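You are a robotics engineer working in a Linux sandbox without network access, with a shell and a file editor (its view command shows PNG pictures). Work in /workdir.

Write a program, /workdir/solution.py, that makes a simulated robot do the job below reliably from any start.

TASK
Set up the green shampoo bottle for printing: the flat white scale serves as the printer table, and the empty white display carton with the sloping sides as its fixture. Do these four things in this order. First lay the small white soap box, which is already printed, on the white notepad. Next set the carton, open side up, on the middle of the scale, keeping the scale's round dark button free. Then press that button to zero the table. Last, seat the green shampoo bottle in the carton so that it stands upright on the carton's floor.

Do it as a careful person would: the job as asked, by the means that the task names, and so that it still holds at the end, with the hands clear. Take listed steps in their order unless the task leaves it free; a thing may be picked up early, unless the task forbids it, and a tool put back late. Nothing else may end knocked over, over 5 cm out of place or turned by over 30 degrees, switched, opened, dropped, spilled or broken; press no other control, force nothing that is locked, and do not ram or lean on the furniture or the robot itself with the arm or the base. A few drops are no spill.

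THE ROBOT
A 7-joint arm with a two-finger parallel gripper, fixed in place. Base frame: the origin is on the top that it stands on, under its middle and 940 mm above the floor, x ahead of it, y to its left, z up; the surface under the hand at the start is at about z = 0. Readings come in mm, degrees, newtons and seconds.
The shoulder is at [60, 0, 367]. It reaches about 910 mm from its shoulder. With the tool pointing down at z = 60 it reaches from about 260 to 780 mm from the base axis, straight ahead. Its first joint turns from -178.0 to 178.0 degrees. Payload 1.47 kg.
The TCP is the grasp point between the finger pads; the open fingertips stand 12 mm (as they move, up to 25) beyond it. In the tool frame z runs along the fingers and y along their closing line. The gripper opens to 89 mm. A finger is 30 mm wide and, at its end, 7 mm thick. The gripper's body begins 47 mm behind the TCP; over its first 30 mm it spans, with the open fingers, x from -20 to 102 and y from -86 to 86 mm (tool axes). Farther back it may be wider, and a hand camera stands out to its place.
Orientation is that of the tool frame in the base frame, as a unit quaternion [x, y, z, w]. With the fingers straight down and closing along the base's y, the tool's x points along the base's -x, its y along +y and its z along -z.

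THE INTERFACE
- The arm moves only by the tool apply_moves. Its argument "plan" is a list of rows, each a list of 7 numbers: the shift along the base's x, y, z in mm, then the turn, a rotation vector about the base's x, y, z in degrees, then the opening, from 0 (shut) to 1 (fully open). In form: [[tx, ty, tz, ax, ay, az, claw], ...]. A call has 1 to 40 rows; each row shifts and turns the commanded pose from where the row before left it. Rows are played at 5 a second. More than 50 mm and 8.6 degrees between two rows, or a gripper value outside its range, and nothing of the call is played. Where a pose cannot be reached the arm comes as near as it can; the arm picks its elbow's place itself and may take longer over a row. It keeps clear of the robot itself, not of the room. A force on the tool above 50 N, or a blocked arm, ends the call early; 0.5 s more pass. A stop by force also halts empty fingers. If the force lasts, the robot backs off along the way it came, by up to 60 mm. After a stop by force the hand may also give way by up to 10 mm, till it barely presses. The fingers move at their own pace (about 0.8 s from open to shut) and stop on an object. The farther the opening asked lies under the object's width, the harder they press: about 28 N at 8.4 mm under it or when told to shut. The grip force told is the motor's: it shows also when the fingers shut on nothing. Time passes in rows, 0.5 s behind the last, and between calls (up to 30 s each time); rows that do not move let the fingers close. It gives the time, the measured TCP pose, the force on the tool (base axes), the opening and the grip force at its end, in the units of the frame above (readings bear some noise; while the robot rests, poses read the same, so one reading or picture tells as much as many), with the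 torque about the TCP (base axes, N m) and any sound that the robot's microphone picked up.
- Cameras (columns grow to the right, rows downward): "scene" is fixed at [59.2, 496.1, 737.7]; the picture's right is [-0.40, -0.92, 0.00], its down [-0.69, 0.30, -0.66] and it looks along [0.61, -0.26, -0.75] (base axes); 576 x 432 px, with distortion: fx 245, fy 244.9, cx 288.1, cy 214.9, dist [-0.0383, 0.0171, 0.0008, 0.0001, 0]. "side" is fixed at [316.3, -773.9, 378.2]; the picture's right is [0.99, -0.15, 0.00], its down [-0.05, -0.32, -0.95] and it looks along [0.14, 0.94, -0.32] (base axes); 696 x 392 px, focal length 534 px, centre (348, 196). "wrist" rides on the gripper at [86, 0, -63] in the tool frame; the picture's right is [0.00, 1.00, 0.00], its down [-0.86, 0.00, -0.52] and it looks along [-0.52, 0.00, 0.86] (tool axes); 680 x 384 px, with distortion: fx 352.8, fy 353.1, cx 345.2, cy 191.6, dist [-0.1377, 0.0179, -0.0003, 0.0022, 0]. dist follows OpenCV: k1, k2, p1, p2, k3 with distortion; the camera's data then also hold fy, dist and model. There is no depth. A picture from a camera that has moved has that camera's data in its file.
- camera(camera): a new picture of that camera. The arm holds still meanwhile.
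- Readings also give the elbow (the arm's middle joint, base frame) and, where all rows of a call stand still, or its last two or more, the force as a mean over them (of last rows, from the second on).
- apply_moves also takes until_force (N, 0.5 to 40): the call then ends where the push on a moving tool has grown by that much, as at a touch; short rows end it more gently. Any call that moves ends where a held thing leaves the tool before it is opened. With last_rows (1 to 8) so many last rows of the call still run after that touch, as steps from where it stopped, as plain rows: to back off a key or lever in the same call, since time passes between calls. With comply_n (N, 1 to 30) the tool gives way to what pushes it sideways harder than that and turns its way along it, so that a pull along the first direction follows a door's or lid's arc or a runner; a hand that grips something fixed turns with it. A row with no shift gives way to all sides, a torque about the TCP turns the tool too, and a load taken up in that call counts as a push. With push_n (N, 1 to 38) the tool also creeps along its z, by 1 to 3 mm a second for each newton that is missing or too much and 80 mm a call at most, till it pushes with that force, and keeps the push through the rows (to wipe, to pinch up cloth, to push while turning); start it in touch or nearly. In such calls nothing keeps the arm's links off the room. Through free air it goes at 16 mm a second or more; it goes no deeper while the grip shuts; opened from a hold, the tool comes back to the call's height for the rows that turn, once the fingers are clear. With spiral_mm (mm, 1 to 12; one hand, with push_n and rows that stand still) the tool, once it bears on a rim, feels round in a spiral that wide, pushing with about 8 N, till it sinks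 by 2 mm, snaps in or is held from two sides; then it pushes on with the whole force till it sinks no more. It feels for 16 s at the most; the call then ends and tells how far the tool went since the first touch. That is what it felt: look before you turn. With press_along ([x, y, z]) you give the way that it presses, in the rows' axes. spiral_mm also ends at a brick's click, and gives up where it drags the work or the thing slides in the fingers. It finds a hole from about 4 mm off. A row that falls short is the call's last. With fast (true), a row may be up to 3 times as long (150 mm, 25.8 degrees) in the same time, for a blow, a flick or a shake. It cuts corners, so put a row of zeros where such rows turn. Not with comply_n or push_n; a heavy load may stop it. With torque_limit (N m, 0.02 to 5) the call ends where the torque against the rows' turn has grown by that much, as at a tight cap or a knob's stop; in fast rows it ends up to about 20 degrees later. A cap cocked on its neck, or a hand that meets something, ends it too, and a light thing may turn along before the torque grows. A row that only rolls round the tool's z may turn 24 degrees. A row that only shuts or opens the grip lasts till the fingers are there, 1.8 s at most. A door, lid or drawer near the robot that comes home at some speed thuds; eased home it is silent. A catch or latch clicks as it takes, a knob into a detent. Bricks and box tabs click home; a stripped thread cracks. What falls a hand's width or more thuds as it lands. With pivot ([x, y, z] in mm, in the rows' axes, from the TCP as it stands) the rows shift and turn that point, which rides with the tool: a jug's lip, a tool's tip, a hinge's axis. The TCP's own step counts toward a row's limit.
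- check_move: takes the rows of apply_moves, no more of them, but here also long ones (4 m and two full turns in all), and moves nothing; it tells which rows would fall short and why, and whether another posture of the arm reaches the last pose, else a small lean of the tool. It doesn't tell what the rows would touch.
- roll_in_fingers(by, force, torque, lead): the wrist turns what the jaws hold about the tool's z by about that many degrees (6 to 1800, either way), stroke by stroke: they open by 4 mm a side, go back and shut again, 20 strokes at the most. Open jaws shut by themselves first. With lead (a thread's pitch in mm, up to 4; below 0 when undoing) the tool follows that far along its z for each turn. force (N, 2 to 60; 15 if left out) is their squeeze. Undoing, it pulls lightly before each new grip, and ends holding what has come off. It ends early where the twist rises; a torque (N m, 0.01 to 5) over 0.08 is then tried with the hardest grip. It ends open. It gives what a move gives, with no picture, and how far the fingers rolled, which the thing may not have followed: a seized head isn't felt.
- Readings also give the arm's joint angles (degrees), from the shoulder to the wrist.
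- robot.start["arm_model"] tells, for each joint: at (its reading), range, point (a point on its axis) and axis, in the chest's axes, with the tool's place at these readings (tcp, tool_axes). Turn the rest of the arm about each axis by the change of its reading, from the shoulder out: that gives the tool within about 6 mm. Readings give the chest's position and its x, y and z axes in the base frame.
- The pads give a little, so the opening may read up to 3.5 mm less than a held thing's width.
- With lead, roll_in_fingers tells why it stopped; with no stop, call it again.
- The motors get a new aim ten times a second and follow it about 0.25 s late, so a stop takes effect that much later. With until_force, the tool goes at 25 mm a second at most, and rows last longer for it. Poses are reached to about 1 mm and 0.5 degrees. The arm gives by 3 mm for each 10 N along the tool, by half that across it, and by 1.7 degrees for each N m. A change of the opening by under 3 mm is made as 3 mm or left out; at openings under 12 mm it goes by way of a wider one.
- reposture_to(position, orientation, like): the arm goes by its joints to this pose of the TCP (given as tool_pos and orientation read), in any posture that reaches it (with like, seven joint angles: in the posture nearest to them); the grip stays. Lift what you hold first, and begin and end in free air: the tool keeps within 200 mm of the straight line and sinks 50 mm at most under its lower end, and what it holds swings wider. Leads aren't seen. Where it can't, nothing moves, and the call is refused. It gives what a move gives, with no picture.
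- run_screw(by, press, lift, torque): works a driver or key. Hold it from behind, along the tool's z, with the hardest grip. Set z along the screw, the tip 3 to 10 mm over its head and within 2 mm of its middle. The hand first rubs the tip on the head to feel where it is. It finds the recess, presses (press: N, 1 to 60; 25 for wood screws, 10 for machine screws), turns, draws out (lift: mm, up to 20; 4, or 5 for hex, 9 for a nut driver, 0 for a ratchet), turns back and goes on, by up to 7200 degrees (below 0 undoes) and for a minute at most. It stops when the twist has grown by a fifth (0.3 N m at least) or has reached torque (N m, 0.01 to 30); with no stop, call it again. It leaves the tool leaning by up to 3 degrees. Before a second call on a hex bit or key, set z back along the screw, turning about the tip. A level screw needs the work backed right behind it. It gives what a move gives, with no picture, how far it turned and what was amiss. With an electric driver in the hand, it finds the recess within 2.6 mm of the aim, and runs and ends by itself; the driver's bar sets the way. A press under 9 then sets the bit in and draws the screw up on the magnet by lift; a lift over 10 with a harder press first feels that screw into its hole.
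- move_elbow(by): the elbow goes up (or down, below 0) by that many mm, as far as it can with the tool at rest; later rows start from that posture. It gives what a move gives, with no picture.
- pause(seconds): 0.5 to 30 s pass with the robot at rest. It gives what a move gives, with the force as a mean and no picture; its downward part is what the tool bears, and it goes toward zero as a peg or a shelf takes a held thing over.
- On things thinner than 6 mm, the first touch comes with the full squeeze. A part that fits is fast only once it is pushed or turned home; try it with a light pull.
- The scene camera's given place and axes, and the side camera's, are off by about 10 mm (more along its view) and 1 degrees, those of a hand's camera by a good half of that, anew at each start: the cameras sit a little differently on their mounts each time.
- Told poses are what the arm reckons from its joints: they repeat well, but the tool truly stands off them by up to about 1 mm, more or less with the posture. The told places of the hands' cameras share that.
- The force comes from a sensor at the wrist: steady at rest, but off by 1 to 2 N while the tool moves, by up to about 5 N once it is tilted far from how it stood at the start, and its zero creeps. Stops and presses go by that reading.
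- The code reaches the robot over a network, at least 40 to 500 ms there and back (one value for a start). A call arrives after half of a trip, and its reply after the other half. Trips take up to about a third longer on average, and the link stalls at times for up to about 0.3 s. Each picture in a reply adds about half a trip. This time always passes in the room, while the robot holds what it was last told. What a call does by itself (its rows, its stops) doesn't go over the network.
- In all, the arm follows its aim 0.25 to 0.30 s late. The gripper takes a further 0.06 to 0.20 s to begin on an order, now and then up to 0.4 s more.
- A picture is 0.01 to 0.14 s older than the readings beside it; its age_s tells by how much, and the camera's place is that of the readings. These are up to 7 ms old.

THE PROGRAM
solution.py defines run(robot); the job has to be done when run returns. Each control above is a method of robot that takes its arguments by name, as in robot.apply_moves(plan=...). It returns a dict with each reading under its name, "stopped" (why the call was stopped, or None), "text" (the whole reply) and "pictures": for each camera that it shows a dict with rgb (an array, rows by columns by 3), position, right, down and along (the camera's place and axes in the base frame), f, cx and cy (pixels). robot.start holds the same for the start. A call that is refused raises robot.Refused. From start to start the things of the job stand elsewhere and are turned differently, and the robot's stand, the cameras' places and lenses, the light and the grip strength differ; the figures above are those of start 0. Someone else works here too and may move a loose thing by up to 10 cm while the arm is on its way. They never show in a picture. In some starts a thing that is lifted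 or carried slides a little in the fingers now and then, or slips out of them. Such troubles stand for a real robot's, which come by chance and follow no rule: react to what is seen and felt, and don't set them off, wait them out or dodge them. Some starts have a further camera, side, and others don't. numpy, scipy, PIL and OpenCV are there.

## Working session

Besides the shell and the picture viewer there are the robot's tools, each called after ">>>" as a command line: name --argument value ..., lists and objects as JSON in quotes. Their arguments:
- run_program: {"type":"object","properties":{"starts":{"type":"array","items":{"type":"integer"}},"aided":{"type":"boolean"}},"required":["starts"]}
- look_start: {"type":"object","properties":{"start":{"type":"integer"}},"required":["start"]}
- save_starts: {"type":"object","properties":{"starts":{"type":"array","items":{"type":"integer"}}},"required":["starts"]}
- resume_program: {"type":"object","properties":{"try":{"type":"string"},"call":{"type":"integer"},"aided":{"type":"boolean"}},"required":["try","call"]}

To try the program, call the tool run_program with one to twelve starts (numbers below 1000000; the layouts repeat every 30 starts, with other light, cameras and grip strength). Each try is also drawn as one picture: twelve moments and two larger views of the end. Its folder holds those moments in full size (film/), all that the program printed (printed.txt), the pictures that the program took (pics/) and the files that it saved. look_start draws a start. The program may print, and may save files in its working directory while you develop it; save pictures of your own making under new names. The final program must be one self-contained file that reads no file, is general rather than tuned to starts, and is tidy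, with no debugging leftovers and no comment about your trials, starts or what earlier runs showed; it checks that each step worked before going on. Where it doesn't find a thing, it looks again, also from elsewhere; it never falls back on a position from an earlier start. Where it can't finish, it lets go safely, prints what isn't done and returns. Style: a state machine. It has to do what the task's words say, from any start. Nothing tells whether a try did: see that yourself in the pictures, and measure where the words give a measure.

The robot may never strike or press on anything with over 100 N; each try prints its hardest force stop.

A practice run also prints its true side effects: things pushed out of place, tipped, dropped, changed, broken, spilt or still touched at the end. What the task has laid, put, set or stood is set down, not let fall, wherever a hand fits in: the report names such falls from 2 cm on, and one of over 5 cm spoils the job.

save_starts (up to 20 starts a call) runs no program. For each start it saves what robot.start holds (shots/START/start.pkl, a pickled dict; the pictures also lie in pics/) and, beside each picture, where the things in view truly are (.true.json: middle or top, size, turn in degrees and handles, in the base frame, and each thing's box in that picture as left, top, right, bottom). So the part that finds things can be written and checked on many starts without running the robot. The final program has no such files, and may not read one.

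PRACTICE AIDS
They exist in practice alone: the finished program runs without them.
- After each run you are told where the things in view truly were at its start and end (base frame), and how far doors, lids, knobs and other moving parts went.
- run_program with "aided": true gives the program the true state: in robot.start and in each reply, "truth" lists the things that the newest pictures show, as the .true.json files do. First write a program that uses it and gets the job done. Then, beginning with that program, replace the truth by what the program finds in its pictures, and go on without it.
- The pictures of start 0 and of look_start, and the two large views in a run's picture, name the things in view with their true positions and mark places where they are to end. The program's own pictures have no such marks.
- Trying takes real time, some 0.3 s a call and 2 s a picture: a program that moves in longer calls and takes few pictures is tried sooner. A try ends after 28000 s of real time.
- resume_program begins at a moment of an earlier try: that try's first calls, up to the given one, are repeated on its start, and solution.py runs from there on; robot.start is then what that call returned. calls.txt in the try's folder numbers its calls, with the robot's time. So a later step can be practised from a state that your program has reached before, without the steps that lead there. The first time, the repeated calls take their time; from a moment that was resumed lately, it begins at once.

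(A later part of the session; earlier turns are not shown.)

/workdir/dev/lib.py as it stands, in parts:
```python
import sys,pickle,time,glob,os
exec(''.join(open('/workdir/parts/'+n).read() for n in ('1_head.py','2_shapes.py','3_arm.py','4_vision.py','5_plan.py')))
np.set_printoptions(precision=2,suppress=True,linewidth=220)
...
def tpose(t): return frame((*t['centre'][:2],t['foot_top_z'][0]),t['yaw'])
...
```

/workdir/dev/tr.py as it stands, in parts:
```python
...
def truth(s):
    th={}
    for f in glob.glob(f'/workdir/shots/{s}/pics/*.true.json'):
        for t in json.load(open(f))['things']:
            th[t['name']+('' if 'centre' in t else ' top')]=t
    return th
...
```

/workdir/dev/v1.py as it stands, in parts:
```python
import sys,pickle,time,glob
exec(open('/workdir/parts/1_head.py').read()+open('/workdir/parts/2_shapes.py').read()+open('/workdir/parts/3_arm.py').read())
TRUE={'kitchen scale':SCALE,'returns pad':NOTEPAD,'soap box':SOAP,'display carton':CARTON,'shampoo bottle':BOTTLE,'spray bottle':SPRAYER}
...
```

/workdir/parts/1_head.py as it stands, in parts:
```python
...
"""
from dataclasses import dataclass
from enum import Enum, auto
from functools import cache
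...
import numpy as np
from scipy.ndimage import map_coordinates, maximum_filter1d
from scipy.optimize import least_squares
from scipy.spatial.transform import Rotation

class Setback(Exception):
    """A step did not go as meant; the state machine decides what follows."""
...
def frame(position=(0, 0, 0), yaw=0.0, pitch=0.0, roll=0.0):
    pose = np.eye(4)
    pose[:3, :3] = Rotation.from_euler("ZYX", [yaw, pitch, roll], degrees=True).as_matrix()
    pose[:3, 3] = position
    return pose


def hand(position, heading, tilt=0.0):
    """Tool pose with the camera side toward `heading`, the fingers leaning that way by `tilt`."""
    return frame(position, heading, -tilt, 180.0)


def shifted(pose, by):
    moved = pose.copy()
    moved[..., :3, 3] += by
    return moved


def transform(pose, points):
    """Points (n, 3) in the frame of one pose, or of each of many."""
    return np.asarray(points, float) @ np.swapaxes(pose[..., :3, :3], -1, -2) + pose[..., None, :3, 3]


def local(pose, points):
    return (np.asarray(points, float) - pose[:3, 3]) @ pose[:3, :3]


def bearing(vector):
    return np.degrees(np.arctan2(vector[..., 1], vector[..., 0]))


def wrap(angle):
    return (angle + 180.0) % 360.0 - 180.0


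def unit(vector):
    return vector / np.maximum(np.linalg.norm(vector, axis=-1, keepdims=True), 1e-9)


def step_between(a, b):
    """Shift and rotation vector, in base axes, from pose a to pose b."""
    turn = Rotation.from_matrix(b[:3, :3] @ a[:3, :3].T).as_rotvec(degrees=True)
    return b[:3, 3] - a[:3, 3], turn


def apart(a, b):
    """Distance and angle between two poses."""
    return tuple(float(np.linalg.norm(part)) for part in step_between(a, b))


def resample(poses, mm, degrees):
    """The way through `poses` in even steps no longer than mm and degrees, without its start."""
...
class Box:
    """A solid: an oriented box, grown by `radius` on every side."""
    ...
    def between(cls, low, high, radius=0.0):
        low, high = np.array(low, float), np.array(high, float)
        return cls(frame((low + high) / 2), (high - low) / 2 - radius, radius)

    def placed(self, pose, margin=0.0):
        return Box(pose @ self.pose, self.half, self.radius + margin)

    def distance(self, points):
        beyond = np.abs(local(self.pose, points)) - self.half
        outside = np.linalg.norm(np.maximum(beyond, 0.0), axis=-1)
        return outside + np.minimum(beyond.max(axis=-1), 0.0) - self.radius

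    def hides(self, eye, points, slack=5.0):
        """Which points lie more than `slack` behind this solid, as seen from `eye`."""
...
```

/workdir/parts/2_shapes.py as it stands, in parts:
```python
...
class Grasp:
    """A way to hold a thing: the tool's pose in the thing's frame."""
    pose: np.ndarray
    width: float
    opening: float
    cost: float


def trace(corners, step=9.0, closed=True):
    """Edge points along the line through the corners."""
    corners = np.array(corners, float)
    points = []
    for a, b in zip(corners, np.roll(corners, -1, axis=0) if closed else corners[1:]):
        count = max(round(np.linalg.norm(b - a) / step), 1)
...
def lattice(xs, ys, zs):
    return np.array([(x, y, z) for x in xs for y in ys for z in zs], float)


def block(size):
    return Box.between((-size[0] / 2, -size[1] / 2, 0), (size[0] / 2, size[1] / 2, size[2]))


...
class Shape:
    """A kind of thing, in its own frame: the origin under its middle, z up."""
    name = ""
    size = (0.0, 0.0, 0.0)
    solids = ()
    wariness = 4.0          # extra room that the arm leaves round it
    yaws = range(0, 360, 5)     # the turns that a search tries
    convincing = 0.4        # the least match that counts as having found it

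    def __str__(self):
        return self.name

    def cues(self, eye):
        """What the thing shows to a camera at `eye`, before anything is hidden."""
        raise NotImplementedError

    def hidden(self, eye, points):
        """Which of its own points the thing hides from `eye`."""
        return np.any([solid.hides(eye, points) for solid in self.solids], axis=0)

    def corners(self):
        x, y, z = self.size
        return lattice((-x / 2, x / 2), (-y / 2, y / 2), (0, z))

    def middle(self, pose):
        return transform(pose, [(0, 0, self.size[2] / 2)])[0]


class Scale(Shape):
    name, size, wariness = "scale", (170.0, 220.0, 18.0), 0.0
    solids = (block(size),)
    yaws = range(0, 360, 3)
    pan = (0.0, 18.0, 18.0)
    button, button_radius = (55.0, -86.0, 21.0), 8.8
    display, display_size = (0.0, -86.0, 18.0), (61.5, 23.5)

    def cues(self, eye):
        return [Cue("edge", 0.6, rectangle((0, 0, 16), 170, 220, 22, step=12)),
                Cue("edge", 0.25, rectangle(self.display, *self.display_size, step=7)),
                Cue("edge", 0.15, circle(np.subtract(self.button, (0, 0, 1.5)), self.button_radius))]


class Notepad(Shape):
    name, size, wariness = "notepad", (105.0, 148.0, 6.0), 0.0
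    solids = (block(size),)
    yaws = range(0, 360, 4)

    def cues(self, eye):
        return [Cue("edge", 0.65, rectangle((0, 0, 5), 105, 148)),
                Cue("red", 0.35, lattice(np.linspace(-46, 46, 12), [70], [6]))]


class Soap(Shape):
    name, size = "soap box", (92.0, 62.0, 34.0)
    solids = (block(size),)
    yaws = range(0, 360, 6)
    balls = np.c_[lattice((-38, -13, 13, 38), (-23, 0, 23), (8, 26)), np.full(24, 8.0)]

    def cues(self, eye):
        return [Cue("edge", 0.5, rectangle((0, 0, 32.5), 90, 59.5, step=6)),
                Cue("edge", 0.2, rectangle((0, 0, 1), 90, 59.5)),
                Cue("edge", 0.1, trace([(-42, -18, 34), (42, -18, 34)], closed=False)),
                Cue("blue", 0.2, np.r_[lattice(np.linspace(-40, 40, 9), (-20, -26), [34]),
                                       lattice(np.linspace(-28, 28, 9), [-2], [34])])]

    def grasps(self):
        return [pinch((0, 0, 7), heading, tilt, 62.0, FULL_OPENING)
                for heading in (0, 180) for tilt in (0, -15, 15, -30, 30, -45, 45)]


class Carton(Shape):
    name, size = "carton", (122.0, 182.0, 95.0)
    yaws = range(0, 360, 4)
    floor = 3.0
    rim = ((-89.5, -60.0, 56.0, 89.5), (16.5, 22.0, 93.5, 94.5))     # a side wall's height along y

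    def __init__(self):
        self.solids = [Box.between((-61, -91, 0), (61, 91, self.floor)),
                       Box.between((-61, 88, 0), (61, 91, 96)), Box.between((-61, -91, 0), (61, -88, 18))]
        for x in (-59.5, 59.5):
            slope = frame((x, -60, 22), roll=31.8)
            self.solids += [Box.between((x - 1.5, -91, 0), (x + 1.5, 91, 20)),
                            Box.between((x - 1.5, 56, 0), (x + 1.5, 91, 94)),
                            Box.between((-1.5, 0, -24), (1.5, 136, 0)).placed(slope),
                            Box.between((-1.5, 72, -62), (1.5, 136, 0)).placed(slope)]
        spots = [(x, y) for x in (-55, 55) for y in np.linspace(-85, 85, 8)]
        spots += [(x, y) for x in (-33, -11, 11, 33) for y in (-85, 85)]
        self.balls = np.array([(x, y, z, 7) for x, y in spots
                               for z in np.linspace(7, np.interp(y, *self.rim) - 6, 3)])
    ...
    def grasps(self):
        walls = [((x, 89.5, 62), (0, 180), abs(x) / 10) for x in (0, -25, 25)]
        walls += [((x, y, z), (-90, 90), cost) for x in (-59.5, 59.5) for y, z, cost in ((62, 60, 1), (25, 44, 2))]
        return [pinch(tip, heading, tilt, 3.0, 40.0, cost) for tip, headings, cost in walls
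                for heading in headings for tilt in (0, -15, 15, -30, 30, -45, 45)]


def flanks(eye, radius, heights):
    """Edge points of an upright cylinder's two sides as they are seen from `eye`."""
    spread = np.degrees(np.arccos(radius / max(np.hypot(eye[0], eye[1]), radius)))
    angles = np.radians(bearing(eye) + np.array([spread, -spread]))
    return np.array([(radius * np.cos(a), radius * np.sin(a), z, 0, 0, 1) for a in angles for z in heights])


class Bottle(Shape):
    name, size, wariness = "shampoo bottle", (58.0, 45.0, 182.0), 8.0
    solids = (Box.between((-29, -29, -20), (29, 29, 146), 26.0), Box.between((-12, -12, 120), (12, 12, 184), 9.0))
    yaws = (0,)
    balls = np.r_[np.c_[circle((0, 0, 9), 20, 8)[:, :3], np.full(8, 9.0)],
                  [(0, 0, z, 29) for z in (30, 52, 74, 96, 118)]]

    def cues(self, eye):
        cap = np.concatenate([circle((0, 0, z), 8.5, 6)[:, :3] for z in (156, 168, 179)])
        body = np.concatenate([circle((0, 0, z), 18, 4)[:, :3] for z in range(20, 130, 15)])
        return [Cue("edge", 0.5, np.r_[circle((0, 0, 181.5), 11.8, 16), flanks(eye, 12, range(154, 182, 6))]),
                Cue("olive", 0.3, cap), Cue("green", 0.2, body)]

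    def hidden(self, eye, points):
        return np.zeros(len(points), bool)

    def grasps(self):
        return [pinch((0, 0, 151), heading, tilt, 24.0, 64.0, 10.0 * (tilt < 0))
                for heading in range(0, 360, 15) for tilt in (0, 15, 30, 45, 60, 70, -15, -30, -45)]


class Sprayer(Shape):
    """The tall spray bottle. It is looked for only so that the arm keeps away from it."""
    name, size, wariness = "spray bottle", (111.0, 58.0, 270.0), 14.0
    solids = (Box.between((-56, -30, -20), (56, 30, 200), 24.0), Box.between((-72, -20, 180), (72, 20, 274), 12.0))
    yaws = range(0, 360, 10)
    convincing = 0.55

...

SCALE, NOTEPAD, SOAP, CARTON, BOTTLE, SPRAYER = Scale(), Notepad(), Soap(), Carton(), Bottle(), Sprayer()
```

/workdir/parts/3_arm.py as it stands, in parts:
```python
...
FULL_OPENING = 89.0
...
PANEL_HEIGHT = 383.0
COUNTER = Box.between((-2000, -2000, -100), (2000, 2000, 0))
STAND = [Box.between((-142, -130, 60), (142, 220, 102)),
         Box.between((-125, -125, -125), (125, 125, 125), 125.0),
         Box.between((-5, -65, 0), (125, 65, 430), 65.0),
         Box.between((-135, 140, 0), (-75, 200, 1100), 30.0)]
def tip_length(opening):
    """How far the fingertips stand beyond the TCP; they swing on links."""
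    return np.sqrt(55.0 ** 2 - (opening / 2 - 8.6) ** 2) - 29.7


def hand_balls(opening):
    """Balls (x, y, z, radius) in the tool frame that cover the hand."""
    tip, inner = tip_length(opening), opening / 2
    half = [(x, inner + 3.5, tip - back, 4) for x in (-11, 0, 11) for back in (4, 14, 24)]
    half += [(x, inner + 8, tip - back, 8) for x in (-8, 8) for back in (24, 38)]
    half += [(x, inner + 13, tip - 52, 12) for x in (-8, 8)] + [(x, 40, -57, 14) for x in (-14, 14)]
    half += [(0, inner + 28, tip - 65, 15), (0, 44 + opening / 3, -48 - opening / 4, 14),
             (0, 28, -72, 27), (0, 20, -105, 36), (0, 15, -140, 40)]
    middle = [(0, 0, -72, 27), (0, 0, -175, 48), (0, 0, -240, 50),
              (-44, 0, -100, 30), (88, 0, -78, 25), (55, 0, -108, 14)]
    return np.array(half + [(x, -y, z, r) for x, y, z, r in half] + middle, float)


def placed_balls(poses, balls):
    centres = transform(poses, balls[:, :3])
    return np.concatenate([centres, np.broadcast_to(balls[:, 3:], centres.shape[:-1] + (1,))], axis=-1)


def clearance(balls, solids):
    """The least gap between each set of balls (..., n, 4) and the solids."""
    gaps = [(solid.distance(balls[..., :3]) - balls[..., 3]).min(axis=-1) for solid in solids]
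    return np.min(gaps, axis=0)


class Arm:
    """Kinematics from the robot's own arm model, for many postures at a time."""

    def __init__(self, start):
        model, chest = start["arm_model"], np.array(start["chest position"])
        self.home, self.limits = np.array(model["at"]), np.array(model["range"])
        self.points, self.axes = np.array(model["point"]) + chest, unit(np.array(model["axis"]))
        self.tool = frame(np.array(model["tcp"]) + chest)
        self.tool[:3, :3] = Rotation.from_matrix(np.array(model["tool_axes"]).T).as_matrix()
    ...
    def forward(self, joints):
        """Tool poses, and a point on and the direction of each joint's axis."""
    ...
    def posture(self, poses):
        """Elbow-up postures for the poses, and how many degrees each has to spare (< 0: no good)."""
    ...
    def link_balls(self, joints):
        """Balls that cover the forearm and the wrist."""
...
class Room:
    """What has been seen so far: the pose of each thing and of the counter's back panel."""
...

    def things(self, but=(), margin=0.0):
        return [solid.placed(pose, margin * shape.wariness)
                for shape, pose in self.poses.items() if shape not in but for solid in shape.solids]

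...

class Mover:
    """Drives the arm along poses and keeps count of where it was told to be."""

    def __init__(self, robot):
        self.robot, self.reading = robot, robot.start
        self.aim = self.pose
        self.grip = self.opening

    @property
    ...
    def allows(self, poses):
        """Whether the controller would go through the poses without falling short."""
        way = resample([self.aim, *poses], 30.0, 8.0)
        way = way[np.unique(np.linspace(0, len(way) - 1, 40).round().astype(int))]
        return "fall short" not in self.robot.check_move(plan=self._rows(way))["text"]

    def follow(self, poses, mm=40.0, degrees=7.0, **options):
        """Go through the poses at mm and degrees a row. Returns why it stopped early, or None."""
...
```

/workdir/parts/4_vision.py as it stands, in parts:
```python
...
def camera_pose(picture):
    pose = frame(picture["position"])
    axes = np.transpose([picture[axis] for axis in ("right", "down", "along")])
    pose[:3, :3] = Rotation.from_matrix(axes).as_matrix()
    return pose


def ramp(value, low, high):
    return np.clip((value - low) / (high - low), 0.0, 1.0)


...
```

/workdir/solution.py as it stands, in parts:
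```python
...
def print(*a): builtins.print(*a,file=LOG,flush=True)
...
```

View /workdir/dev/m1.png

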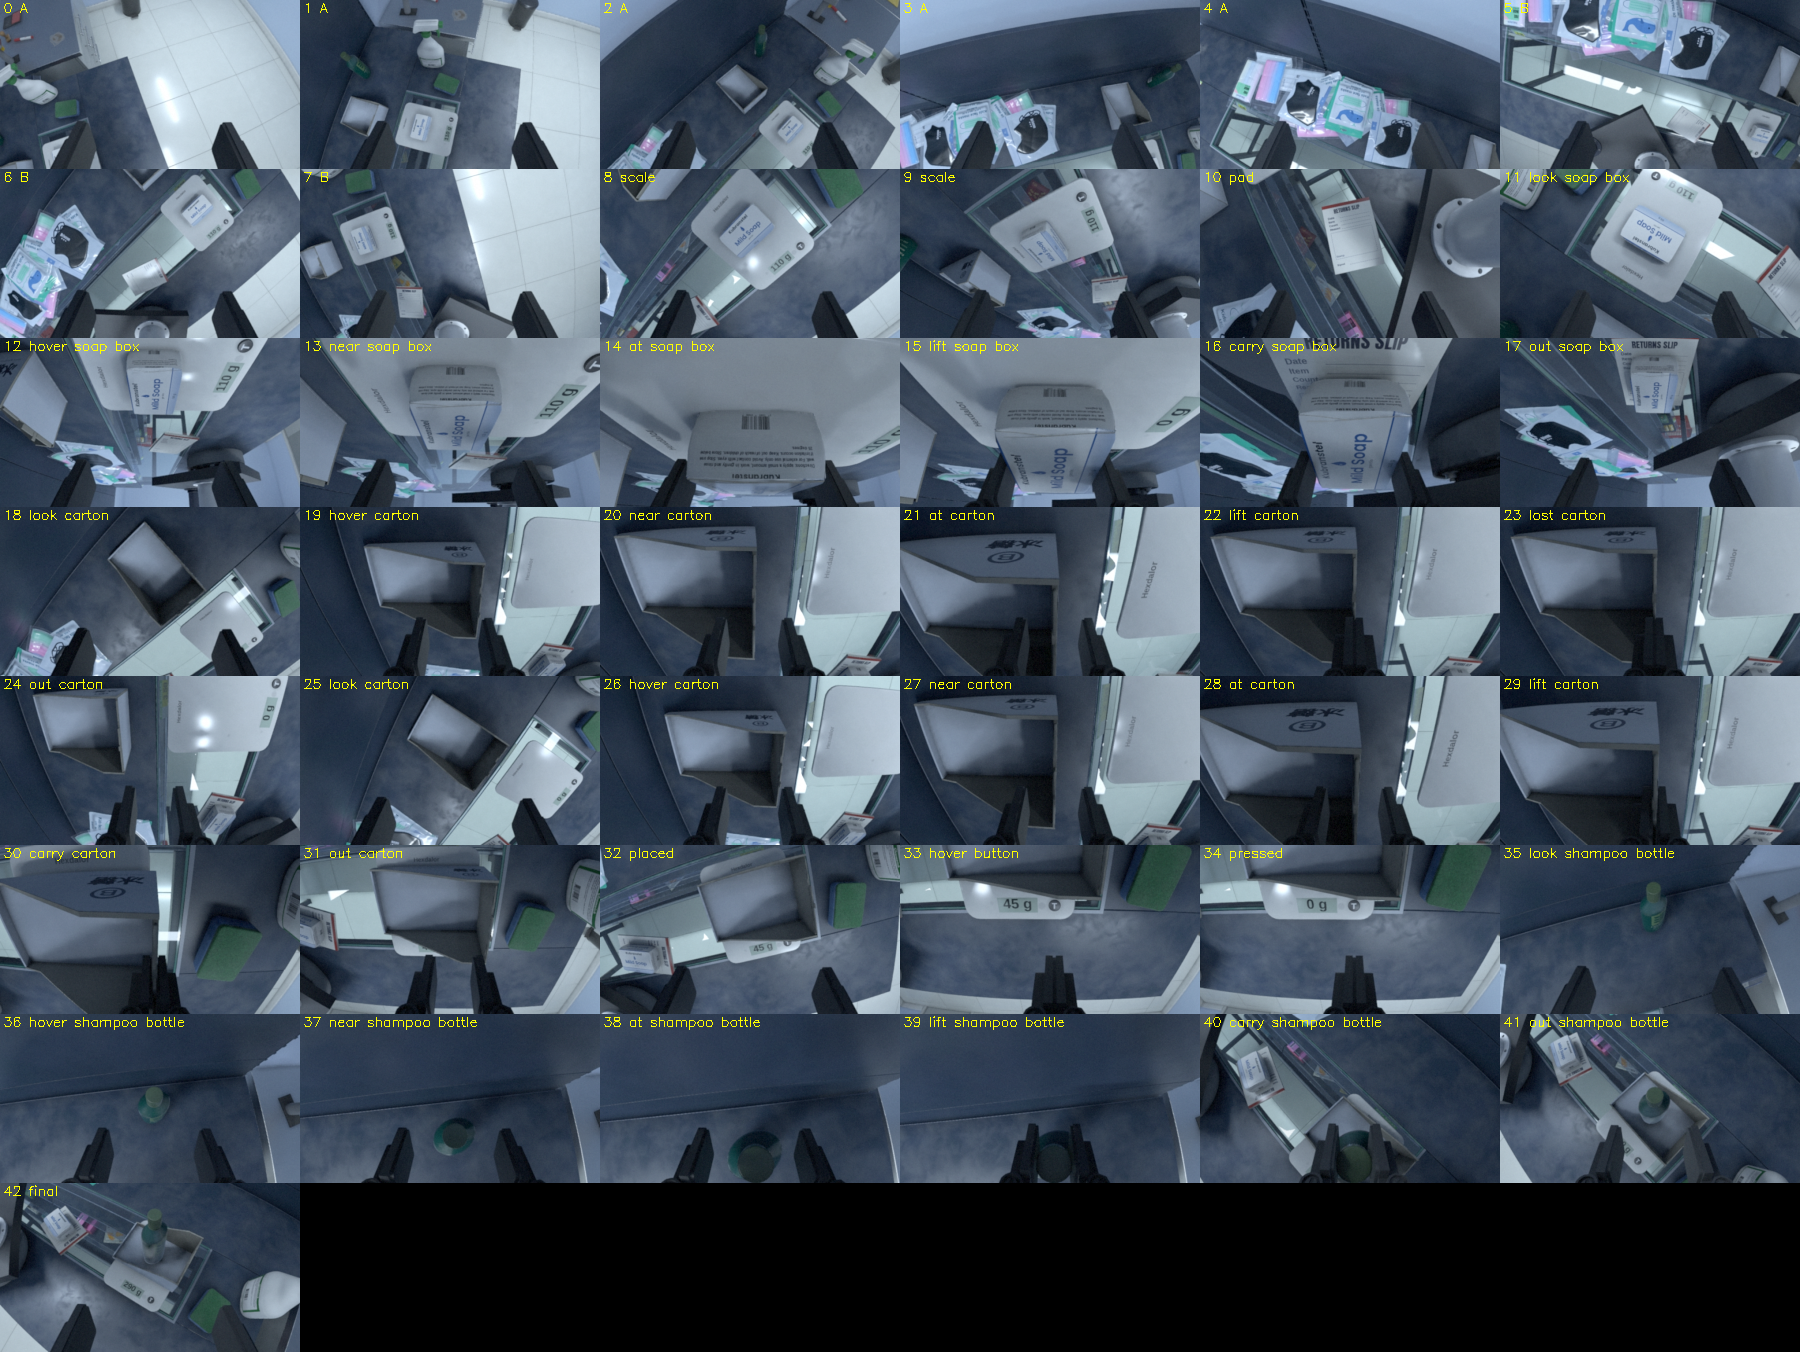

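```bash
cd /workdir; cp -r parts dev/parts_bak1; python - <<'E'
import re
def sub(path, old, new):
    s=open(path).read(); assert s.count(old)==1,(path,old,s.count(old)); open(path,'w').write(s.replace(old,new))
H,S,A,V,P=['parts/'+n for n in ('1_head.py','2_shapes.py','3_arm.py','4_vision.py','5_plan.py')]
sub(H,"from dataclasses import dataclass\n","from collections import Counter\nfrom dataclasses import dataclass\n")
sub(H,"import map_coordinates, maximum_filter1d","import maximum_filter1d")
sub(H,"import least_squares\n","import least_squares, linprog\n")
sub(H,"def step_between(a, b):",'''def angle_between(a, b):
    return np.degrees(np.arccos(np.clip(unit(a) @ unit(b), -1.0, 1.0)))


def step_between(a, b):''')

sub(S,'''    solids = ()
    wariness = 4.0          # extra room that the arm leaves round it
    yaws = range(0, 360, 5)     # the turns that a search tries
    convincing = 0.4        # the least match that counts as having found it
''','''    solids = ()
    floor = 0.0                 # the height at which it bears other things
    balance = (0.0, 0.0)        # where its weight acts
    rests_on = ()               # the things that it may be found on
    support = None              # the thing that the job puts it on
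    flat = False                # whether the fingers may work right above it
    wariness = 4.0              # extra room that the arm leaves round it
    yaws = range(0, 360, 5)     # the turns that a search tries
    convincing = 0.4            # the least match that counts as having found it
    touch = 4.0                 # the force that tells that it has been set down
''')
sub(S,'''    name, size, wariness = "scale", (170.0, 220.0, 18.0), 0.0
    solids = (block(size),)
''','''    name, size, floor, flat = "scale", (170.0, 220.0, 18.0), 18.0, True
    solids = (block(size),)
''')
sub(S,'''    name, size, wariness = "notepad", (105.0, 148.0, 6.0), 0.0
    solids = (block(size),)
    yaws = range(0, 360, 4)
''','''    name, size, floor, flat = "notepad", (105.0, 148.0, 6.0), 6.0, True
    solids = (block(size),)
    yaws = range(0, 360, 4)
    convincing = 0.45
''')
sub(S,'''class Soap(Shape):
    name, size = "soap box", (92.0, 62.0, 34.0)
    solids = (block(size),)
    yaws = range(0, 360, 6)
''','''SCALE, NOTEPAD = Scale(), Notepad()


class Soap(Shape):
    name, size = "soap box", (92.0, 62.0, 34.0)
    solids = (block(size),)
    rests_on, support = (SCALE, NOTEPAD), NOTEPAD
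    yaws = range(0, 360, 6)
    touch = 10.0
''')
sub(S,'''                for heading in (0, 180) for tilt in (0, -15, 15, -30, 30, -45, 45)]


class Carton(Shape):
    name, size = "carton", (122.0, 182.0, 95.0)
    yaws = range(0, 360, 4)
    floor = 3.0
''','''                for heading in (0, 180) for tilt in (0, -15, 15, -30, 30, -45, 45)]

    def margin(self, seat):
        """How far inside the notepad's edges it lies."""
        return (np.array(NOTEPAD.size[:2]) / 2 - np.abs(transform(seat, self.corners())[:, :2])).min()

    def seats(self):
        seats = [frame((x, y, NOTEPAD.floor), yaw) for yaw in range(0, 360, 15)
                 for x, y in ((0, 0), (0, 16), (0, -16), (10, 0), (-10, 0))]
        return [(seat, np.hypot(*seat[:2, 3]) + 2 * max(20 - self.margin(seat), 0))
                for seat in seats if self.margin(seat) > 4]

    def misfit(self, seat):
        return 1.0 - self.margin(seat) / 6.0


class Carton(Shape):
    name, size, floor, balance = "carton", (122.0, 182.0, 95.0), 3.0, (0.0, 22.0)
    rests_on, support = (SCALE, NOTEPAD), SCALE
    yaws = range(0, 360, 4)
''')
sub(S,'''                for heading in headings for tilt in (0, -15, 15, -30, 30, -45, 45)]


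def flanks''','''                for heading in headings for tilt in (0, -15, 15, -30, 30, -45, 45)]

    def seats(self):
        return [(frame(SCALE.pan, yaw + off), 3.0 * abs(off)) for yaw in (90, -90) for off in (0, 10, -10)]

    def misfit(self, seat):
        beside = self.outline.distance(local(seat, SCALE.button) * (1, 1, 0)) - SCALE.button_radius
        return max(np.linalg.norm(seat[:3, 3] - SCALE.pan) / 9.0, 1.0 + (15.0 - beside) / 10.0)


SOAP, CARTON = Soap(), Carton()


def flanks''')
sub(S,'''    rim = ((-89.5''','''    outline = block(size)
    rim = ((-89.5''')
sub(S,'''    yaws = (0,)
''','''    rests_on, support = (SCALE, NOTEPAD, CARTON), CARTON
    yaws = (0,)
    touch = 6.0
''')
sub(S,'''for tilt in (0, 15, 30, 45, 60, 70, -15, -30, -45)]

''','''for tilt in (0, 15, 30, 45, 60, 70, -15, -30, -45)]

    def seats(self):
        return [(frame((0, 0, CARTON.floor), yaw), 0.0) for yaw in range(0, 360, 15)]

    def misfit(self, seat):
        return np.abs(seat[:2, 3] / (22.0, 35.0)).max()

''')
sub(S,"SCALE, NOTEPAD, SOAP, CARTON, BOTTLE, SPRAYER = Scale(), Notepad(), Soap(), Carton(), Bottle(), Sprayer()","BOTTLE, SPRAYER = Bottle(), Sprayer()")
sub(S,'''    def hidden(self, eye, points):
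        """Which of its own''','''    def grasps(self):
        """The ways to hold it."""
        raise NotImplementedError

    def seats(self):
        """Good poses for it in its support's frame, each with a cost."""
        raise NotImplementedError

    def misfit(self, seat):
        """How badly it sits at a pose in its support's frame; up to 1 is well."""
        raise NotImplementedError

    def hidden(self, eye, points):
        """Which of its own''')

sub(A,"STAND = [","CLUTTER = Box.between((-2000, -2000, -100), (2000, 2000, 34))   # low things that are not looked for\nSTAND = [")
s=open(A).read(); a=s.index("def hand_balls"); b=s.index("def placed_balls")
s=s[:a]+'''def mirrored(balls):
    return np.array(balls + [(x, -y, z, r) for x, y, z, r in balls if y], float)


def finger_balls(opening):
    """Balls (x, y, z, radius) in the tool frame that cover the fingers."""
    tip, inner = tip_length(opening), opening / 2
    return mirrored([(x, inner + 3.5, tip - back, 4) for x in (-11, 0, 11) for back in (4, 14, 24)]
                    + [(x, inner + 8, tip - back, 8) for x in (-8, 8) for back in (24, 38)]
                    + [(x, inner + 13, tip - 52, 12) for x in (-8, 8)])


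def body_balls(opening):
    """Balls that cover the rest of the hand, with its camera."""
    return mirrored([(-14, 40, -57, 14), (14, 40, -57, 14), (0, opening / 2 + 28, tip_length(opening) - 65, 15),
                     (0, 44 + opening / 3, -48 - opening / 4, 14), (0, 28, -72, 27), (0, 20, -105, 36),
                     (0, 15, -140, 40), (0, 0, -72, 27), (0, 0, -175, 48), (0, 0, -240, 50),
                     (-44, 0, -100, 30), (88, 0, -78, 25), (55, 0, -108, 14)])


def hand_balls(opening):
    return np.r_[finger_balls(opening), body_balls(opening)]


'''+s[b:]
a=s.index("def clearance"); b=s.index("class Arm")
s=s[:a]+'''def gaps_to(balls, solids):
    """For each solid, the least gap between it and each set of balls (..., n, 4)."""
    return np.array([(solid.distance(balls[..., :3]) - balls[..., 3]).min(axis=-1) for solid in solids])


def clearance(balls, solids):
    return gaps_to(balls, solids).min(axis=0)


'''+s[b:]
a=s.index("    def things(self"); b=s.index("class Mover")
s=s[:a]+'''    def __contains__(self, shape):
        return shape in self.poses

    def screens(self, shape):
        """The solids that may stand between the camera and the thing."""
        return STAND + [solid.placed(pose) for other, pose in self.poses.items() if other is not shape
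                        for solid in other.solids]

    def ground(self):
        return [COUNTER] + [shape.solids[0].placed(pose) for shape, pose in self.poses.items() if shape.flat]

    def obstacles(self, but=None):
        solids = [solid.placed(pose, shape.wariness) for shape, pose in self.poses.items()
                  if shape is not but and not shape.flat for solid in shape.solids]
        if self.panel is not None:
            solids.append(Box.between((0, -2000, -100), (500, 2000, PANEL_HEIGHT + 10)).placed(self.panel, 5.0))
        return solids

    def misfit(self, shape):
        return shape.misfit(np.linalg.inv(self[shape.support]) @ self[shape])

    def settled(self, shape, pose):
        """The pose in which the thing would rest there: the one with its weight lowest."""
        upright = frame((*pose[:2, 3], 0.0), bearing(pose[:3, 0]))
        spread = np.linspace(-0.48, 0.48, 16)
        sole = lattice(spread * shape.size[0], spread * shape.size[1], [0])
        heights = np.zeros(len(sole))
        for other in shape.rests_on:
            if other in self:
                spots = local(self[other], transform(upright, sole))
                over = (np.abs(spots[:, :2]) < np.array(other.size[:2]) / 2).all(axis=1)
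                heights[over] = np.maximum(heights[over], self[other][2, 3] + other.floor)
        plane = linprog((*shape.balance, 1), A_ub=-(sole + (0, 0, 1)), b_ub=-heights, bounds=(None, None)).x
        pitch, roll = np.degrees(np.arctan(plane[:2]))
        return upright @ frame((0, 0, plane[2]), 0.0, -pitch, roll)


'''+s[b:]
open(A,'w').write(s)
E
cat > parts/5_plan.py <<'E'


# ---------------------------------------------------------------- planning

SIGHT = unit(np.array([0.0, -0.13, 1.0]))   # camera frame: the middle of what the fingers leave free
LIFT = 25.0     # a carried thing stays low, this far above whatever is under it
SAG = 14.0      # how far it may sink in the fingers


@dataclass
class Transfer:
    """How a thing gets to its place: by which grasp, to which pose in its support's frame."""
    grasp: Grasp
    seat: np.ndarray
    way_out: list       # from the grasp out to where the hand waits and looks


class Planner:
    """Chooses viewpoints, grasps and ways by simulating them in the room."""

    def __init__(self, arm, room, camera):
        self.arm, self.room, self.camera = arm, room, camera

    def gaps(self, poses, joints, opening, subject=None):
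        """The least gap that the hand and the arm leave at each pose.

        The hand may come close to the `subject` that it works on, and its fingers to the ground."""
        obstacles = self.room.obstacles(but=subject)
        fingers = placed_balls(poses, finger_balls(opening))
        ground = clearance(fingers, self.room.ground())
        if subject is not None:
            ground = np.where(ground < 2.0, -np.inf, np.inf)
        return np.min([ground, clearance(fingers, obstacles + STAND),
                       clearance(placed_balls(poses, body_balls(opening)), obstacles + STAND + [CLUTTER]),
                       clearance(self.arm.link_balls(joints), obstacles + [CLUTTER])], axis=0)

    def rate(self, poses, opening, subject=None, least=4.0, wanted=25.0):
        """Postures for the poses and what each costs in closeness and strain (inf: no good)."""
        joints, spare = self.arm.posture(poses)
        gaps = self.gaps(poses, joints, opening, subject)
        cost = 1.5 * np.maximum(wanted - gaps, 0) + 0.7 * np.maximum(20 - spare, 0) + 0.04 * np.abs(joints[:, 4])
        return joints, np.where((spare >= 0) & (gaps >= least), cost, np.inf)

    def simulate(self, joints, poses, opening, subject=None):
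        """The gaps along the way through the poses; they are -inf where the arm can't follow."""
        way = resample(poses, 20.0, 5.0)
        postures, spare = self.arm.track(joints, way)
        able = spare >= min(0.0, self.arm.spare(joints)) - 3.0
        return np.where(able, self.gaps(way, postures, opening, subject), -np.inf)

    def drawn_in(self, pose, height):
        """The pose raised to `height` and brought toward the base, where there is room to turn."""
        outward = (pose[:3, 3] - self.arm.base) * (1, 1, 0)
        radius, rise = np.linalg.norm(outward), max(height - pose[2, 3], 0.0)
        change = max(340 - radius, 0.0) - min(max(radius - 430, 0.0), 1.2 * rise)
        return shifted(pose, change * outward / radius + (0, 0, rise))

    def free_way(self, start, joints, goal, opening):
        """A way for the empty hand, as direct as the room allows."""
        ends = np.array([start, goal])
        end_gaps = self.gaps(ends, np.array([joints, self.arm.posture(ends)[0][1]]), opening)
        wanted, best = min(35.0, end_gaps.min() - 3.0), (-np.inf, None)
        ways = [[goal]] if apart(start, goal)[1] < 40 else []
        for height in (None, 260, 340, 420, 500):
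            first, last = (pose if height is None else self.drawn_in(pose, height) for pose in ends)
            (target,), (spare,) = self.arm.posture(last[None])
            if spare > -10:
                begin = self.arm.track(joints, resample([start, first], 20.0, 5.0))[0][-1]
                ways.append([first, *self.arm.forward(np.linspace(begin, target, 16)[1:-1])[0], last, goal])
        for way in ways:
            gap = self.simulate(joints, [start, *way], opening).min()
            if gap >= wanted:
                return way
            best = max(best, (gap, way), key=lambda pair: pair[0])
        if best[0] < min(8.0, wanted - 2.0):
            raise Setback("no clear way for the arm")
        return best[1]

    def viewpoints(self, joints, target, distance, shape, eyes=(), slant=15.0):
        """Tool poses that show the point `target` of a thing, the best first, unlike the views from `eyes`."""
        sight = self.camera[:3, :3] @ SIGHT
        poses, costs = [], []
        for heading, tilt, stretch in product(range(0, 360, 15), (-15, 0, 12, 24, 36, 48, 60, 72), (1.0, 1.25, 1.6)):
            pose = hand((0, 0, 0), heading, tilt)
            ray = pose[:3, :3] @ sight
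            alike = sum(max(30 - angle_between(ray, target - eye), 0.0) for eye in eyes)
            poses.append(shifted(pose, target - stretch * distance * ray - pose[:3, :3] @ self.camera[:3, 3]))
            costs.append(0.7 * abs(angle_between(ray, np.array([0, 0, -1])) - slant) + 60 * (stretch - 1) + 2 * alike)
        poses = np.array(poses)
        postures, strain = self.rate(poses, FULL_OPENING, least=25.0, wanted=60.0)
        costs = np.array(costs) + 0.5 * strain + 0.12 * np.abs(postures - joints).max(axis=1)
        chosen = np.argsort(costs)[:40]
        around = target + np.array([(0, 0, 0), (45, 0, 0), (-45, 0, 0), (0, 45, 0), (0, -45, 0)])
        solids = self.room.screens(shape)
        for i in chosen:
            eye = (poses[i] @ self.camera)[:3, 3]
            costs[i] += 25 * np.any([solid.hides(eye, around, 20.0) for solid in solids], axis=0).sum()
        return [poses[i] for i in sorted(chosen, key=costs.__getitem__)[:8] if np.isfinite(costs[i])]

    def way_out(self, pose, joints, opening, subject, target):
        """A way from `pose` at the subject out into free air that keeps the point `target` in view, or None."""
        back, up, ahead = -pose[:3, 2], np.array([0.0, 0.0, 1.0]), unit(pose[:3, 0] * (1, 1, 0))
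        outward = unit((pose[:3, 3] - self.arm.base) * (1, 1, 0))
        away = -outward if self.room.panel is None else -self.room.panel[:3, 0]
        clear = shifted(pose, 48 * unit(back + up))
        hovers, costs = [], []
        for lean in (0 * up, 0.8 * outward, 1.8 * outward, -0.8 * outward, 0.8 * away):
            for reach in (-1.0, -0.5, 0.0, 0.5, 1.0, 2.0):
                hovers.append(shifted(clear, 77 * unit(up + reach * ahead + lean)))
                aside = angle_between(local(hovers[-1] @ self.camera, target), SIGHT)
                costs.append(max(aside - 5, 0) + 4 * abs(reach) + 6 * np.linalg.norm(lean))
        costs = costs + 0.5 * self.rate(np.array(hovers), opening, least=8.0, wanted=30.0)[1]
        for i in np.argsort(costs)[:8]:
            way = [pose, clear, hovers[i]]
            if (np.isfinite(costs[i]) and self.simulate(joints, way, opening, subject).min() >= 1.0
                    and self.simulate(joints, way, opening)[-4:].min() >= 1.0):
                return way[1:]
        return None

    def ground_tracks(self, held, start, end):
        """Ways of the tool from `start` to `end` that differ in their curve and in when the hand turns."""
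        (first, last), _ = self.arm.posture(np.array([start, end]))
        expected = (last[0] - first[0]) - (last[6] - first[6])
        turn = expected + wrap(bearing(end[:3, 1]) - bearing(start[:3, 1]) - expected)
        pitch = Rotation.from_matrix((frame(yaw=turn) @ start)[:3, :3].T @ end[:3, :3]).as_rotvec()
        source, line = (start @ held)[:3, 3], (end @ held - start @ held)[:3, 3]
        across = unit(np.cross(line, (0, 0, 1.0)))
        for bulge, (early, late) in product((0, 45, -45, 90, -90, 140, -140), ((0.2, 0.85), (0.5, 1.0), (0.0, 0.5))):
            track = []
            for share in np.linspace(0.0, 1.0, 31):
                done = ramp(share, early, late)
                pose = frame(yaw=done * turn) @ start
                pose[:3, :3] = pose[:3, :3] @ Rotation.from_rotvec(done * pitch).as_matrix()
                spot = source + share * line + bulge * np.sin(np.pi * share) * across
                track.append(shifted(pose, spot - (pose @ held)[:3, 3]))
            yield np.array(track), abs(bulge)

    def carry_way(self, shape, grasp, start, joints, end):
        """The lowest clear way of the loaded tool from `start` to just above `end`, or None."""
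        held = np.linalg.inv(grasp.pose)
        load = placed_balls(held, shape.balls)
        balls = np.r_[hand_balls(grasp.width), load, placed_balls(shifted(held, -SAG * held[:3, 2]), shape.balls)]
        solids = self.room.obstacles(but=shape) + self.room.ground() + STAND
        lifted = shifted(np.array([start, end]), (0, 0, LIFT))
        end_gaps = gaps_to(placed_balls(lifted, balls), solids)
        ways = []
        for track, bulge in self.ground_tracks(held, start, end):
            from_ends = np.linalg.norm((track @ held)[:, None, :2, 3] - (lifted @ held)[:, :2, 3], axis=-1)
            wanted = np.minimum((end_gaps[:, None] + 0.25 * from_ends).min(axis=-1) - 1.0, 10.0)
            track = shifted(track, np.outer((placed_balls(track, load) @ (0, 0, 1, -1)).min(axis=1), (0, 0, -1)))
            heights = np.full(len(track), np.inf)
            for height in LIFT + np.arange(0.0, 200.0, 9.0):
                rest = np.flatnonzero(np.isinf(heights))
                if len(rest):
                    gaps = gaps_to(placed_balls(shifted(track[rest], (0, 0, height)), balls), solids)
                    heights[rest[(gaps >= wanted[:, rest]).all(axis=0)]] = height
            if np.isfinite(heights).all():
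                marks = np.arange(len(track))
                heights = (maximum_filter1d(heights, 3) - 14.0 * np.abs(marks[:, None] - marks)).max(axis=1)
                ways.append((heights.max() + heights.mean() + 0.12 * bulge, shifted(track, np.outer(heights, (0, 0, 1)))))
        for _, way in sorted(ways, key=lambda pair: pair[0])[:10]:
            if self.simulate(joints, [start, *way, end], grasp.width, shape).min() >= 0.0:
                return list(way)
        return None

    def transfers(self, shape, support, seats, joints, shunned=()):
        """Workable ways to bring the thing to one of the seats in the frame `support`, the best first.

        Grasps near the `shunned` tool poses come last."""
        here = self.room[shape]
        grasps = [grasp for grasp in shape.grasps()
                  if clearance(placed_balls(grasp.pose, hand_balls(grasp.opening)), shape.solids) >= 4.0]
        starts = here @ np.array([grasp.pose for grasp in grasps])
        opening = grasps[0].opening
        picks, pick_costs = self.rate(starts, opening, shape)
        pick_costs += [grasp.cost for grasp in grasps] + 0.03 * np.abs(picks - joints).max(axis=1)
        pick_costs += [sum(max(60 - sum(apart(start, pose)), 0) for pose in shunned) for start in starts]
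        pairs = [(i, seat, cost) for i in np.argsort(pick_costs)[:40] if np.isfinite(pick_costs[i])
                 for seat, cost in seats]
        if not pairs:
            return
        ends = np.array([support @ seat @ grasps[i].pose for i, seat, _ in pairs])
        drops, costs = self.rate(ends, grasps[0].release, shape)
        costs += [pick_costs[i] + cost + 0.06 * np.abs(drop - picks[i]).max() for (i, _, cost), drop in zip(pairs, drops)]
        ways_out, tried = {}, Counter()
        for k in np.argsort(costs):
            i, seat, _ = pairs[k]
            if np.isinf(costs[k]) or tried.total() >= 40:
                return
            if i not in ways_out:
                ways_out[i] = self.way_out(starts[i], picks[i], opening, shape, shape.middle(here))
            if ways_out[i] is not None and tried[i] < 5:
                tried[i] += 1
                if self.carry_way(shape, grasps[i], starts[i], picks[i], ends[k]) is not None:
                    yield Transfer(grasps[i], seat, ways_out[i])

    def presses(self, joints):
        """Poses of the shut hand that just touch the scale's button, each with its way out."""
        button = transform(self.room[SCALE], [SCALE.button])[0]
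        poses, costs = [], []
        for heading, tilt in product(range(0, 360, 15), (0, -12, 12, -24, 24, 36)):
            pose = hand((0, 0, 0), heading, tilt)
            contact = (-12.0 * np.sign(tilt), 0.0, tip_length(0.0))
            poses.append(shifted(pose, button - pose[:3, :3] @ contact))
            costs.append(abs(tilt) + 8.0 * (tilt != 0))
        postures, strain = self.rate(shifted(np.array(poses), (0, 0, 2)), 0.0, SCALE)
        costs = np.array(costs) + strain + 0.05 * np.abs(postures - joints).max(axis=1)
        for i in np.argsort(costs)[:20]:
            way = self.way_out(poses[i], postures[i], 0.0, SCALE, button) if np.isfinite(costs[i]) else None
            if way is not None:
                yield poses[i], way
E
python - <<'E'
def sub(path, old, new):
    s=open(path).read(); assert s.count(old)==1,(path,old,s.count(old)); open(path,'w').write(s.replace(old,new))
sub('/workdir/parts/2_shapes.py','''    opening: float
    cost: float

''','''    opening: float
    cost: float

    @property
    def release(self):
        """The opening that lets go of it."""
        return min(self.width + 24.0, self.opening)

''')
E
python --version
cat > dev/p1.py <<'E'
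exec(open('/workdir/dev/lib.py').read())
sys.path.insert(0,'/workdir/dev'); from tr import truth,R2
def world(s):
    d=pickle.load(open(f'/workdir/shots/{s}/start.pkl','rb')); th=truth(s); room=Room()
    sb=th['soap box']; room.poses[SCALE]=frame((*(np.array(sb['centre'][:2])-R2(sb['yaw'])@[0,18]),0),sb['yaw'])
    for n,sh in {'returns pad':NOTEPAD,'soap box':SOAP,'display carton':CARTON,'shampoo bottle':BOTTLE}.items(): room.poses[sh]=tpose(th[n])
    room.poses[SPRAYER]=room[SCALE]@frame((290,50,0),100); room.panel=room[SCALE]@frame((0,416,0),90)
    arm=Arm(d); p=frame(d['tool_pos']); p[:3,:3]=Rotation.from_quat(d['orientation']).as_matrix()
    return arm,room,Planner(arm,room,np.linalg.inv(p)@camera_pose(d['pictures']['wrist']))
def tilt(p): return round(np.degrees(np.arcsin(p[2,0])))
if __name__=='__main__':
  for s in eval(sys.argv[1]):
    arm,room,pl=world(s); q=arm.posture(hand((450,0,400),0,20)[None])[0][0]; o=f'{s:2d}'
    for sh in (SOAP,CARTON,BOTTLE):
        t0=time.time(); seats=sh.seats()
        if sh is CARTON: seats=[(st,c+10*(room[SCALE]@st)[:3,1]@unit(room[BOTTLE][:3,3]-room[SCALE][:3,3])) for st,c in seats]
        tr=next(pl.transfers(sh,room[sh.support],seats,q),None)
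        if tr is None: o+=f' | {sh} NONE {time.time()-t0:.0f}s'; continue
        st,en=room[sh]@tr.grasp.pose,room[sh.support]@tr.seat@tr.grasp.pose; (a,b),sp=arm.posture(np.array([st,en])); g=pl.gaps(np.array([st,en]),np.array([a,b]),tr.grasp.opening,sh)
        w=np.array(pl.carry_way(sh,tr.grasp,st,a,en))@np.linalg.inv(tr.grasp.pose)
        o+=f' | {sh.name[:4]} {time.time()-t0:.0f}s t{tilt(tr.grasp.pose)} gap{g.round()} sp{sp.round()} h{w[:,2,3].max():.0f}'
        if sh is SOAP: o+=f' m{SOAP.margin(tr.seat):.0f}'
        if sh is CARTON: o+=f' y{bearing(tr.seat[:3,0]):.0f}'
        room.poses[sh]=room[sh.support]@tr.seat
        wo=pl.way_out(en,b,tr.grasp.release,sh,sh.middle(room[sh]))
        if wo is None: o+=' NOWAYOUT'
        assert room.misfit(sh)<1,(sh,room.misfit(sh))
        assert apart(room.settled(sh,room[sh]),room[sh])[0]<.1
        if sh is CARTON:
            pr=next(pl.presses(q),None); o+=' press '+('NONE' if pr is None else str(tilt(pr[0])))
    print(o,flush=True)
E
(python dev/p1.py "range(0,10)" > dev/o1.txt 2>&1 &) ; python dev/p1.py "range(10,20)" > dev/o2.txt 2>&1; sleep 20; cat dev/o1.txt dev/o2.txt
```

```text
Python 3.13.15
 0 | soap 2s t-15 gap[42. 30.] sp[39.  7.] h43 m21 | cart 5s t0 gap[24. 79.] sp[20. 17.] h43 y90 press 0 | sham 4s t45 gap[31. 75.] sp[30. 26.] h106
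 1 | soap 2s t-15 gap[42. 25.] sp[34.  7.] h43 m21 | cart 4s t0 gap[77. 95.] sp[23. 17.] h43 y90 press 0 | sham 4s t45 gap[37. 75.] sp[20. 24.] h79
 2 | soap 2s t-15 gap[42. 30.] sp[30. 11.] h43 m21 | cart 4s t0 gap[26. 79.] sp[20. 13.] h43 y90 press 0 | sham 4s t0 gap[76. 75.] sp[45. 32.] h70
 3 | soap 3s t-15 gap[16. 30.] sp[30. 10.] h43 m21 | cart 4s t-15 gap[78. 84.] sp[45. 32.] h43 y90 press 0 | sham 4s t-30 gap[26. 76.] sp[22. 50.] h97
 4 | soap 2s t-15 gap[42. 30.] sp[39.  7.] h43 m21 | cart 3s t0 gap[79. 97.] sp[25. 16.] h43 y90 press 0 | sham 4s t45 gap[24. 77.] sp[29. 30.] h70
 5 | soap 12s t-15 gap[42. 30.] sp[22. 10.] h43 m6 | cart 3s t-15 gap[80. 98.] sp[26. 22.] h43 y90 press 0 | sham 3s t0 gap[41. 74.] sp[30. 28.] h70
 6 | soap 6s t-15 gap[42. 30.] sp[12. 15.] h52 m6 | cart 3s t-15 gap[60. 96.] sp[35. 19.] h43 y90 press -12 | shampoo bottle NONE 0s
 7 | soap 3s t-15 gap[32. 30.] sp[33. 13.] h43 m21 | cart 6s t0 gap[77. 95.] sp[21. 18.] h43 y90 press 0 | sham 4s t0 gap[33. 75.] sp[23. 34.] h70
 8 | soap 2s t-15 gap[42. 30.] sp[40. 16.] h43 m21 | cart 3s t0 gap[30. 95.] sp[33. 19.] h43 y90 press 0 | sham 4s t45 gap[32. 75.] sp[27. 26.] h88
 9 | soap 2s t-15 gap[42. 30.] sp[40. 10.] h43 m21 | cart 2s t0 gap[33. 95.] sp[18. 19.] h43 y90 press 0 | sham 4s t15 gap[21. 76.] sp[33. 27.] h70
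10 | soap 2s t-15 gap[42. 30.] sp[ 5. 14.] h43 m21 | cart 3s t0 gap[77. 95.] sp[31. 39.] h43 y90 press 12 | shampoo bottle NONE 0s
11 | soap 2s t-15 gap[42. 30.] sp[35. 10.] h43 m21 | cart 2s t-15 gap[78. 96.] sp[28. 35.] h43 y90 press 0 | sham 4s t30 gap[63. 79.] sp[26. 45.] h79
12 | soap 4s t-15 gap[42. 30.] sp[31. 12.] h43 m21 | cart 6s t-15 gap[36. 77.] sp[28. 32.] h61 y90 press 0 | sham 4s t0 gap[44. 77.] sp[44. 33.] h70
13 | soap 3s t-15 gap[42. 30.] sp[26.  9.] h43 m6 | cart 3s t0 gap[37. 93.] sp[32. 20.] h43 y-90 press 0 | sham 4s t45 gap[33. 77.] sp[41. 21.] h115
14 | soap 2s t-15 gap[42. 30.] sp[31.  5.] h43 m21 | cart 3s t-15 gap[32. 98.] sp[30. 28.] h43 y90 press 0 | sham 4s t30 gap[54. 75.] sp[21. 35.] h88
15 | soap 7s t-15 gap[42. 29.] sp[14.  6.] h43 m11 | cart 2s t-15 gap[28. 80.] sp[33. 21.] h43 y90 press -12 | sham 4s t15 gap[29. 78.] sp[34. 21.] h79
16 | soap 2s t-15 gap[42. 26.] sp[38.  6.] h43 m21 | cart 2s t-15 gap[67. 96.] sp[40. 37.] h43 y90 press 0 | sham 2s t-30 gap[25. 76.] sp[33. 54.] h88
17 | soap 2s t-15 gap[40. 30.] sp[36. 18.] h43 m21 | cart 6s t0 gap[46. 79.] sp[21. 38.] h43 y-90 press 0 | sham 5s t0 gap[92. 74.] sp[35. 47.] h88
18 | soap 2s t-15 gap[42. 30.] sp[37.  8.] h43 m6 | cart 4s t0 gap[43. 95.] sp[33. 19.] h43 y90 press 0 | sham 4s t15 gap[56. 78.] sp[30. 24.] h70
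19 | soap 3s t-15 gap[42. 30.] sp[34.  7.] h43 m21 | cart 3s t0 gap[29. 95.] sp[27. 17.] h43 y90 press 0 | sham 4s t15 gap[62. 78.] sp[31. 22.] h70
```

```bash
cd /workdir; cat > dev/p2.py <<'E'
exec(open('/workdir/dev/p1.py').read().split("if __name__")[0])
arm,room,pl=world(6); print(room[BOTTLE][:3,3],room[CARTON][:3,3])
for yaw in (None,0):
    if yaw is not None: room.poses[BOTTLE]=frame(room[BOTTLE][:3,3])
    G=BOTTLE.grasps(); P=room[BOTTLE]@np.array([g.pose for g in G]); j,sp=arm.posture(P); g=pl.gaps(P,j,64,BOTTLE); ob=room.obstacles(BOTTLE)
    gf=clearance(placed_balls(P,finger_balls(64)),ob); gb=clearance(placed_balls(P,body_balls(64)),ob); gl=clearance(arm.link_balls(j),ob)
    for i in np.argsort(-g)[:8]: print(round(bearing(P[i,:3,0])),tilt(P[i]),'spare',sp[i].round(),'gap',g[i].round(1),gf[i].round(1),gb[i].round(1),gl[i].round(1),j[i].round())
    print()
E
python dev/p2.py
```

```text
[741. 134.   0.] [467. 216.   0.]
-140 -30 spare 16.0 gap -2.1 -2.1 4.3 71.6 [  9.  40.   0.  94.  38.  24. 117.]
40 70 spare 23.0 gap -3.4 -3.4 7.8 51.3 [   3.   41.    0.  103.  126.   44. -150.]
-140 -45 spare 13.0 gap -3.7 -3.7 31.9 87.7 [10. 39.  0. 97. 83. 21. 75.]
40 60 spare 24.0 gap -4.0 -4.0 20.9 91.1 [   6.   40.    0.  100.  115.   32. -137.]
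-125 -30 spare 27.0 gap -5.0 -5.0 4.2 70.5 [  7.  42.   0.  89.  40.  35. 101.]
-125 -45 spare 27.0 gap -6.5 -6.5 28.3 60.3 [ 5. 41.  0. 93. 71. 35. 73.]
55 60 spare 36.0 gap -6.8 -6.8 7.6 45.7 [   1.   43.    0.   95.   94.   44. -130.]
55 45 spare 27.0 gap -9.5 -6.5 -9.5 60.3 [   5.   41.    0.   93.   71.   35. -107.]

-135 -30 spare 20.0 gap 0.9 0.9 4.4 72.3 [  9.  40.   0.  93.  39.  28. 111.]
-135 -45 spare 18.0 gap -0.7 -0.7 32.1 91.0 [ 8. 39.  0. 96. 78. 26. 75.]
45 60 spare 28.0 gap -0.9 -0.9 15.3 77.8 [   4.   41.    0.   99.  107.   36. -134.]
45 70 spare 27.0 gap -6.2 -0.4 -6.2 42.5 [   2.   43.    0.  101.  118.   47. -146.]
-120 -30 spare 31.0 gap -7.7 -7.7 4.0 67.7 [ 6. 43.  0. 86. 40. 39. 97.]
-150 -30 spare 10.0 gap -7.7 -7.7 4.0 72.3 [ 11.  39.   0.  97.  32.  18. 132.]
30 70 spare 15.0 gap -8.9 -8.9 32.7 58.1 [   6.   40.    0.  105.  143.   39. -158.]
-150 -45 spare 4.0 gap -9.2 -9.2 22.6 74.4 [13. 39.  0. 97. 91. 12. 77.]
```

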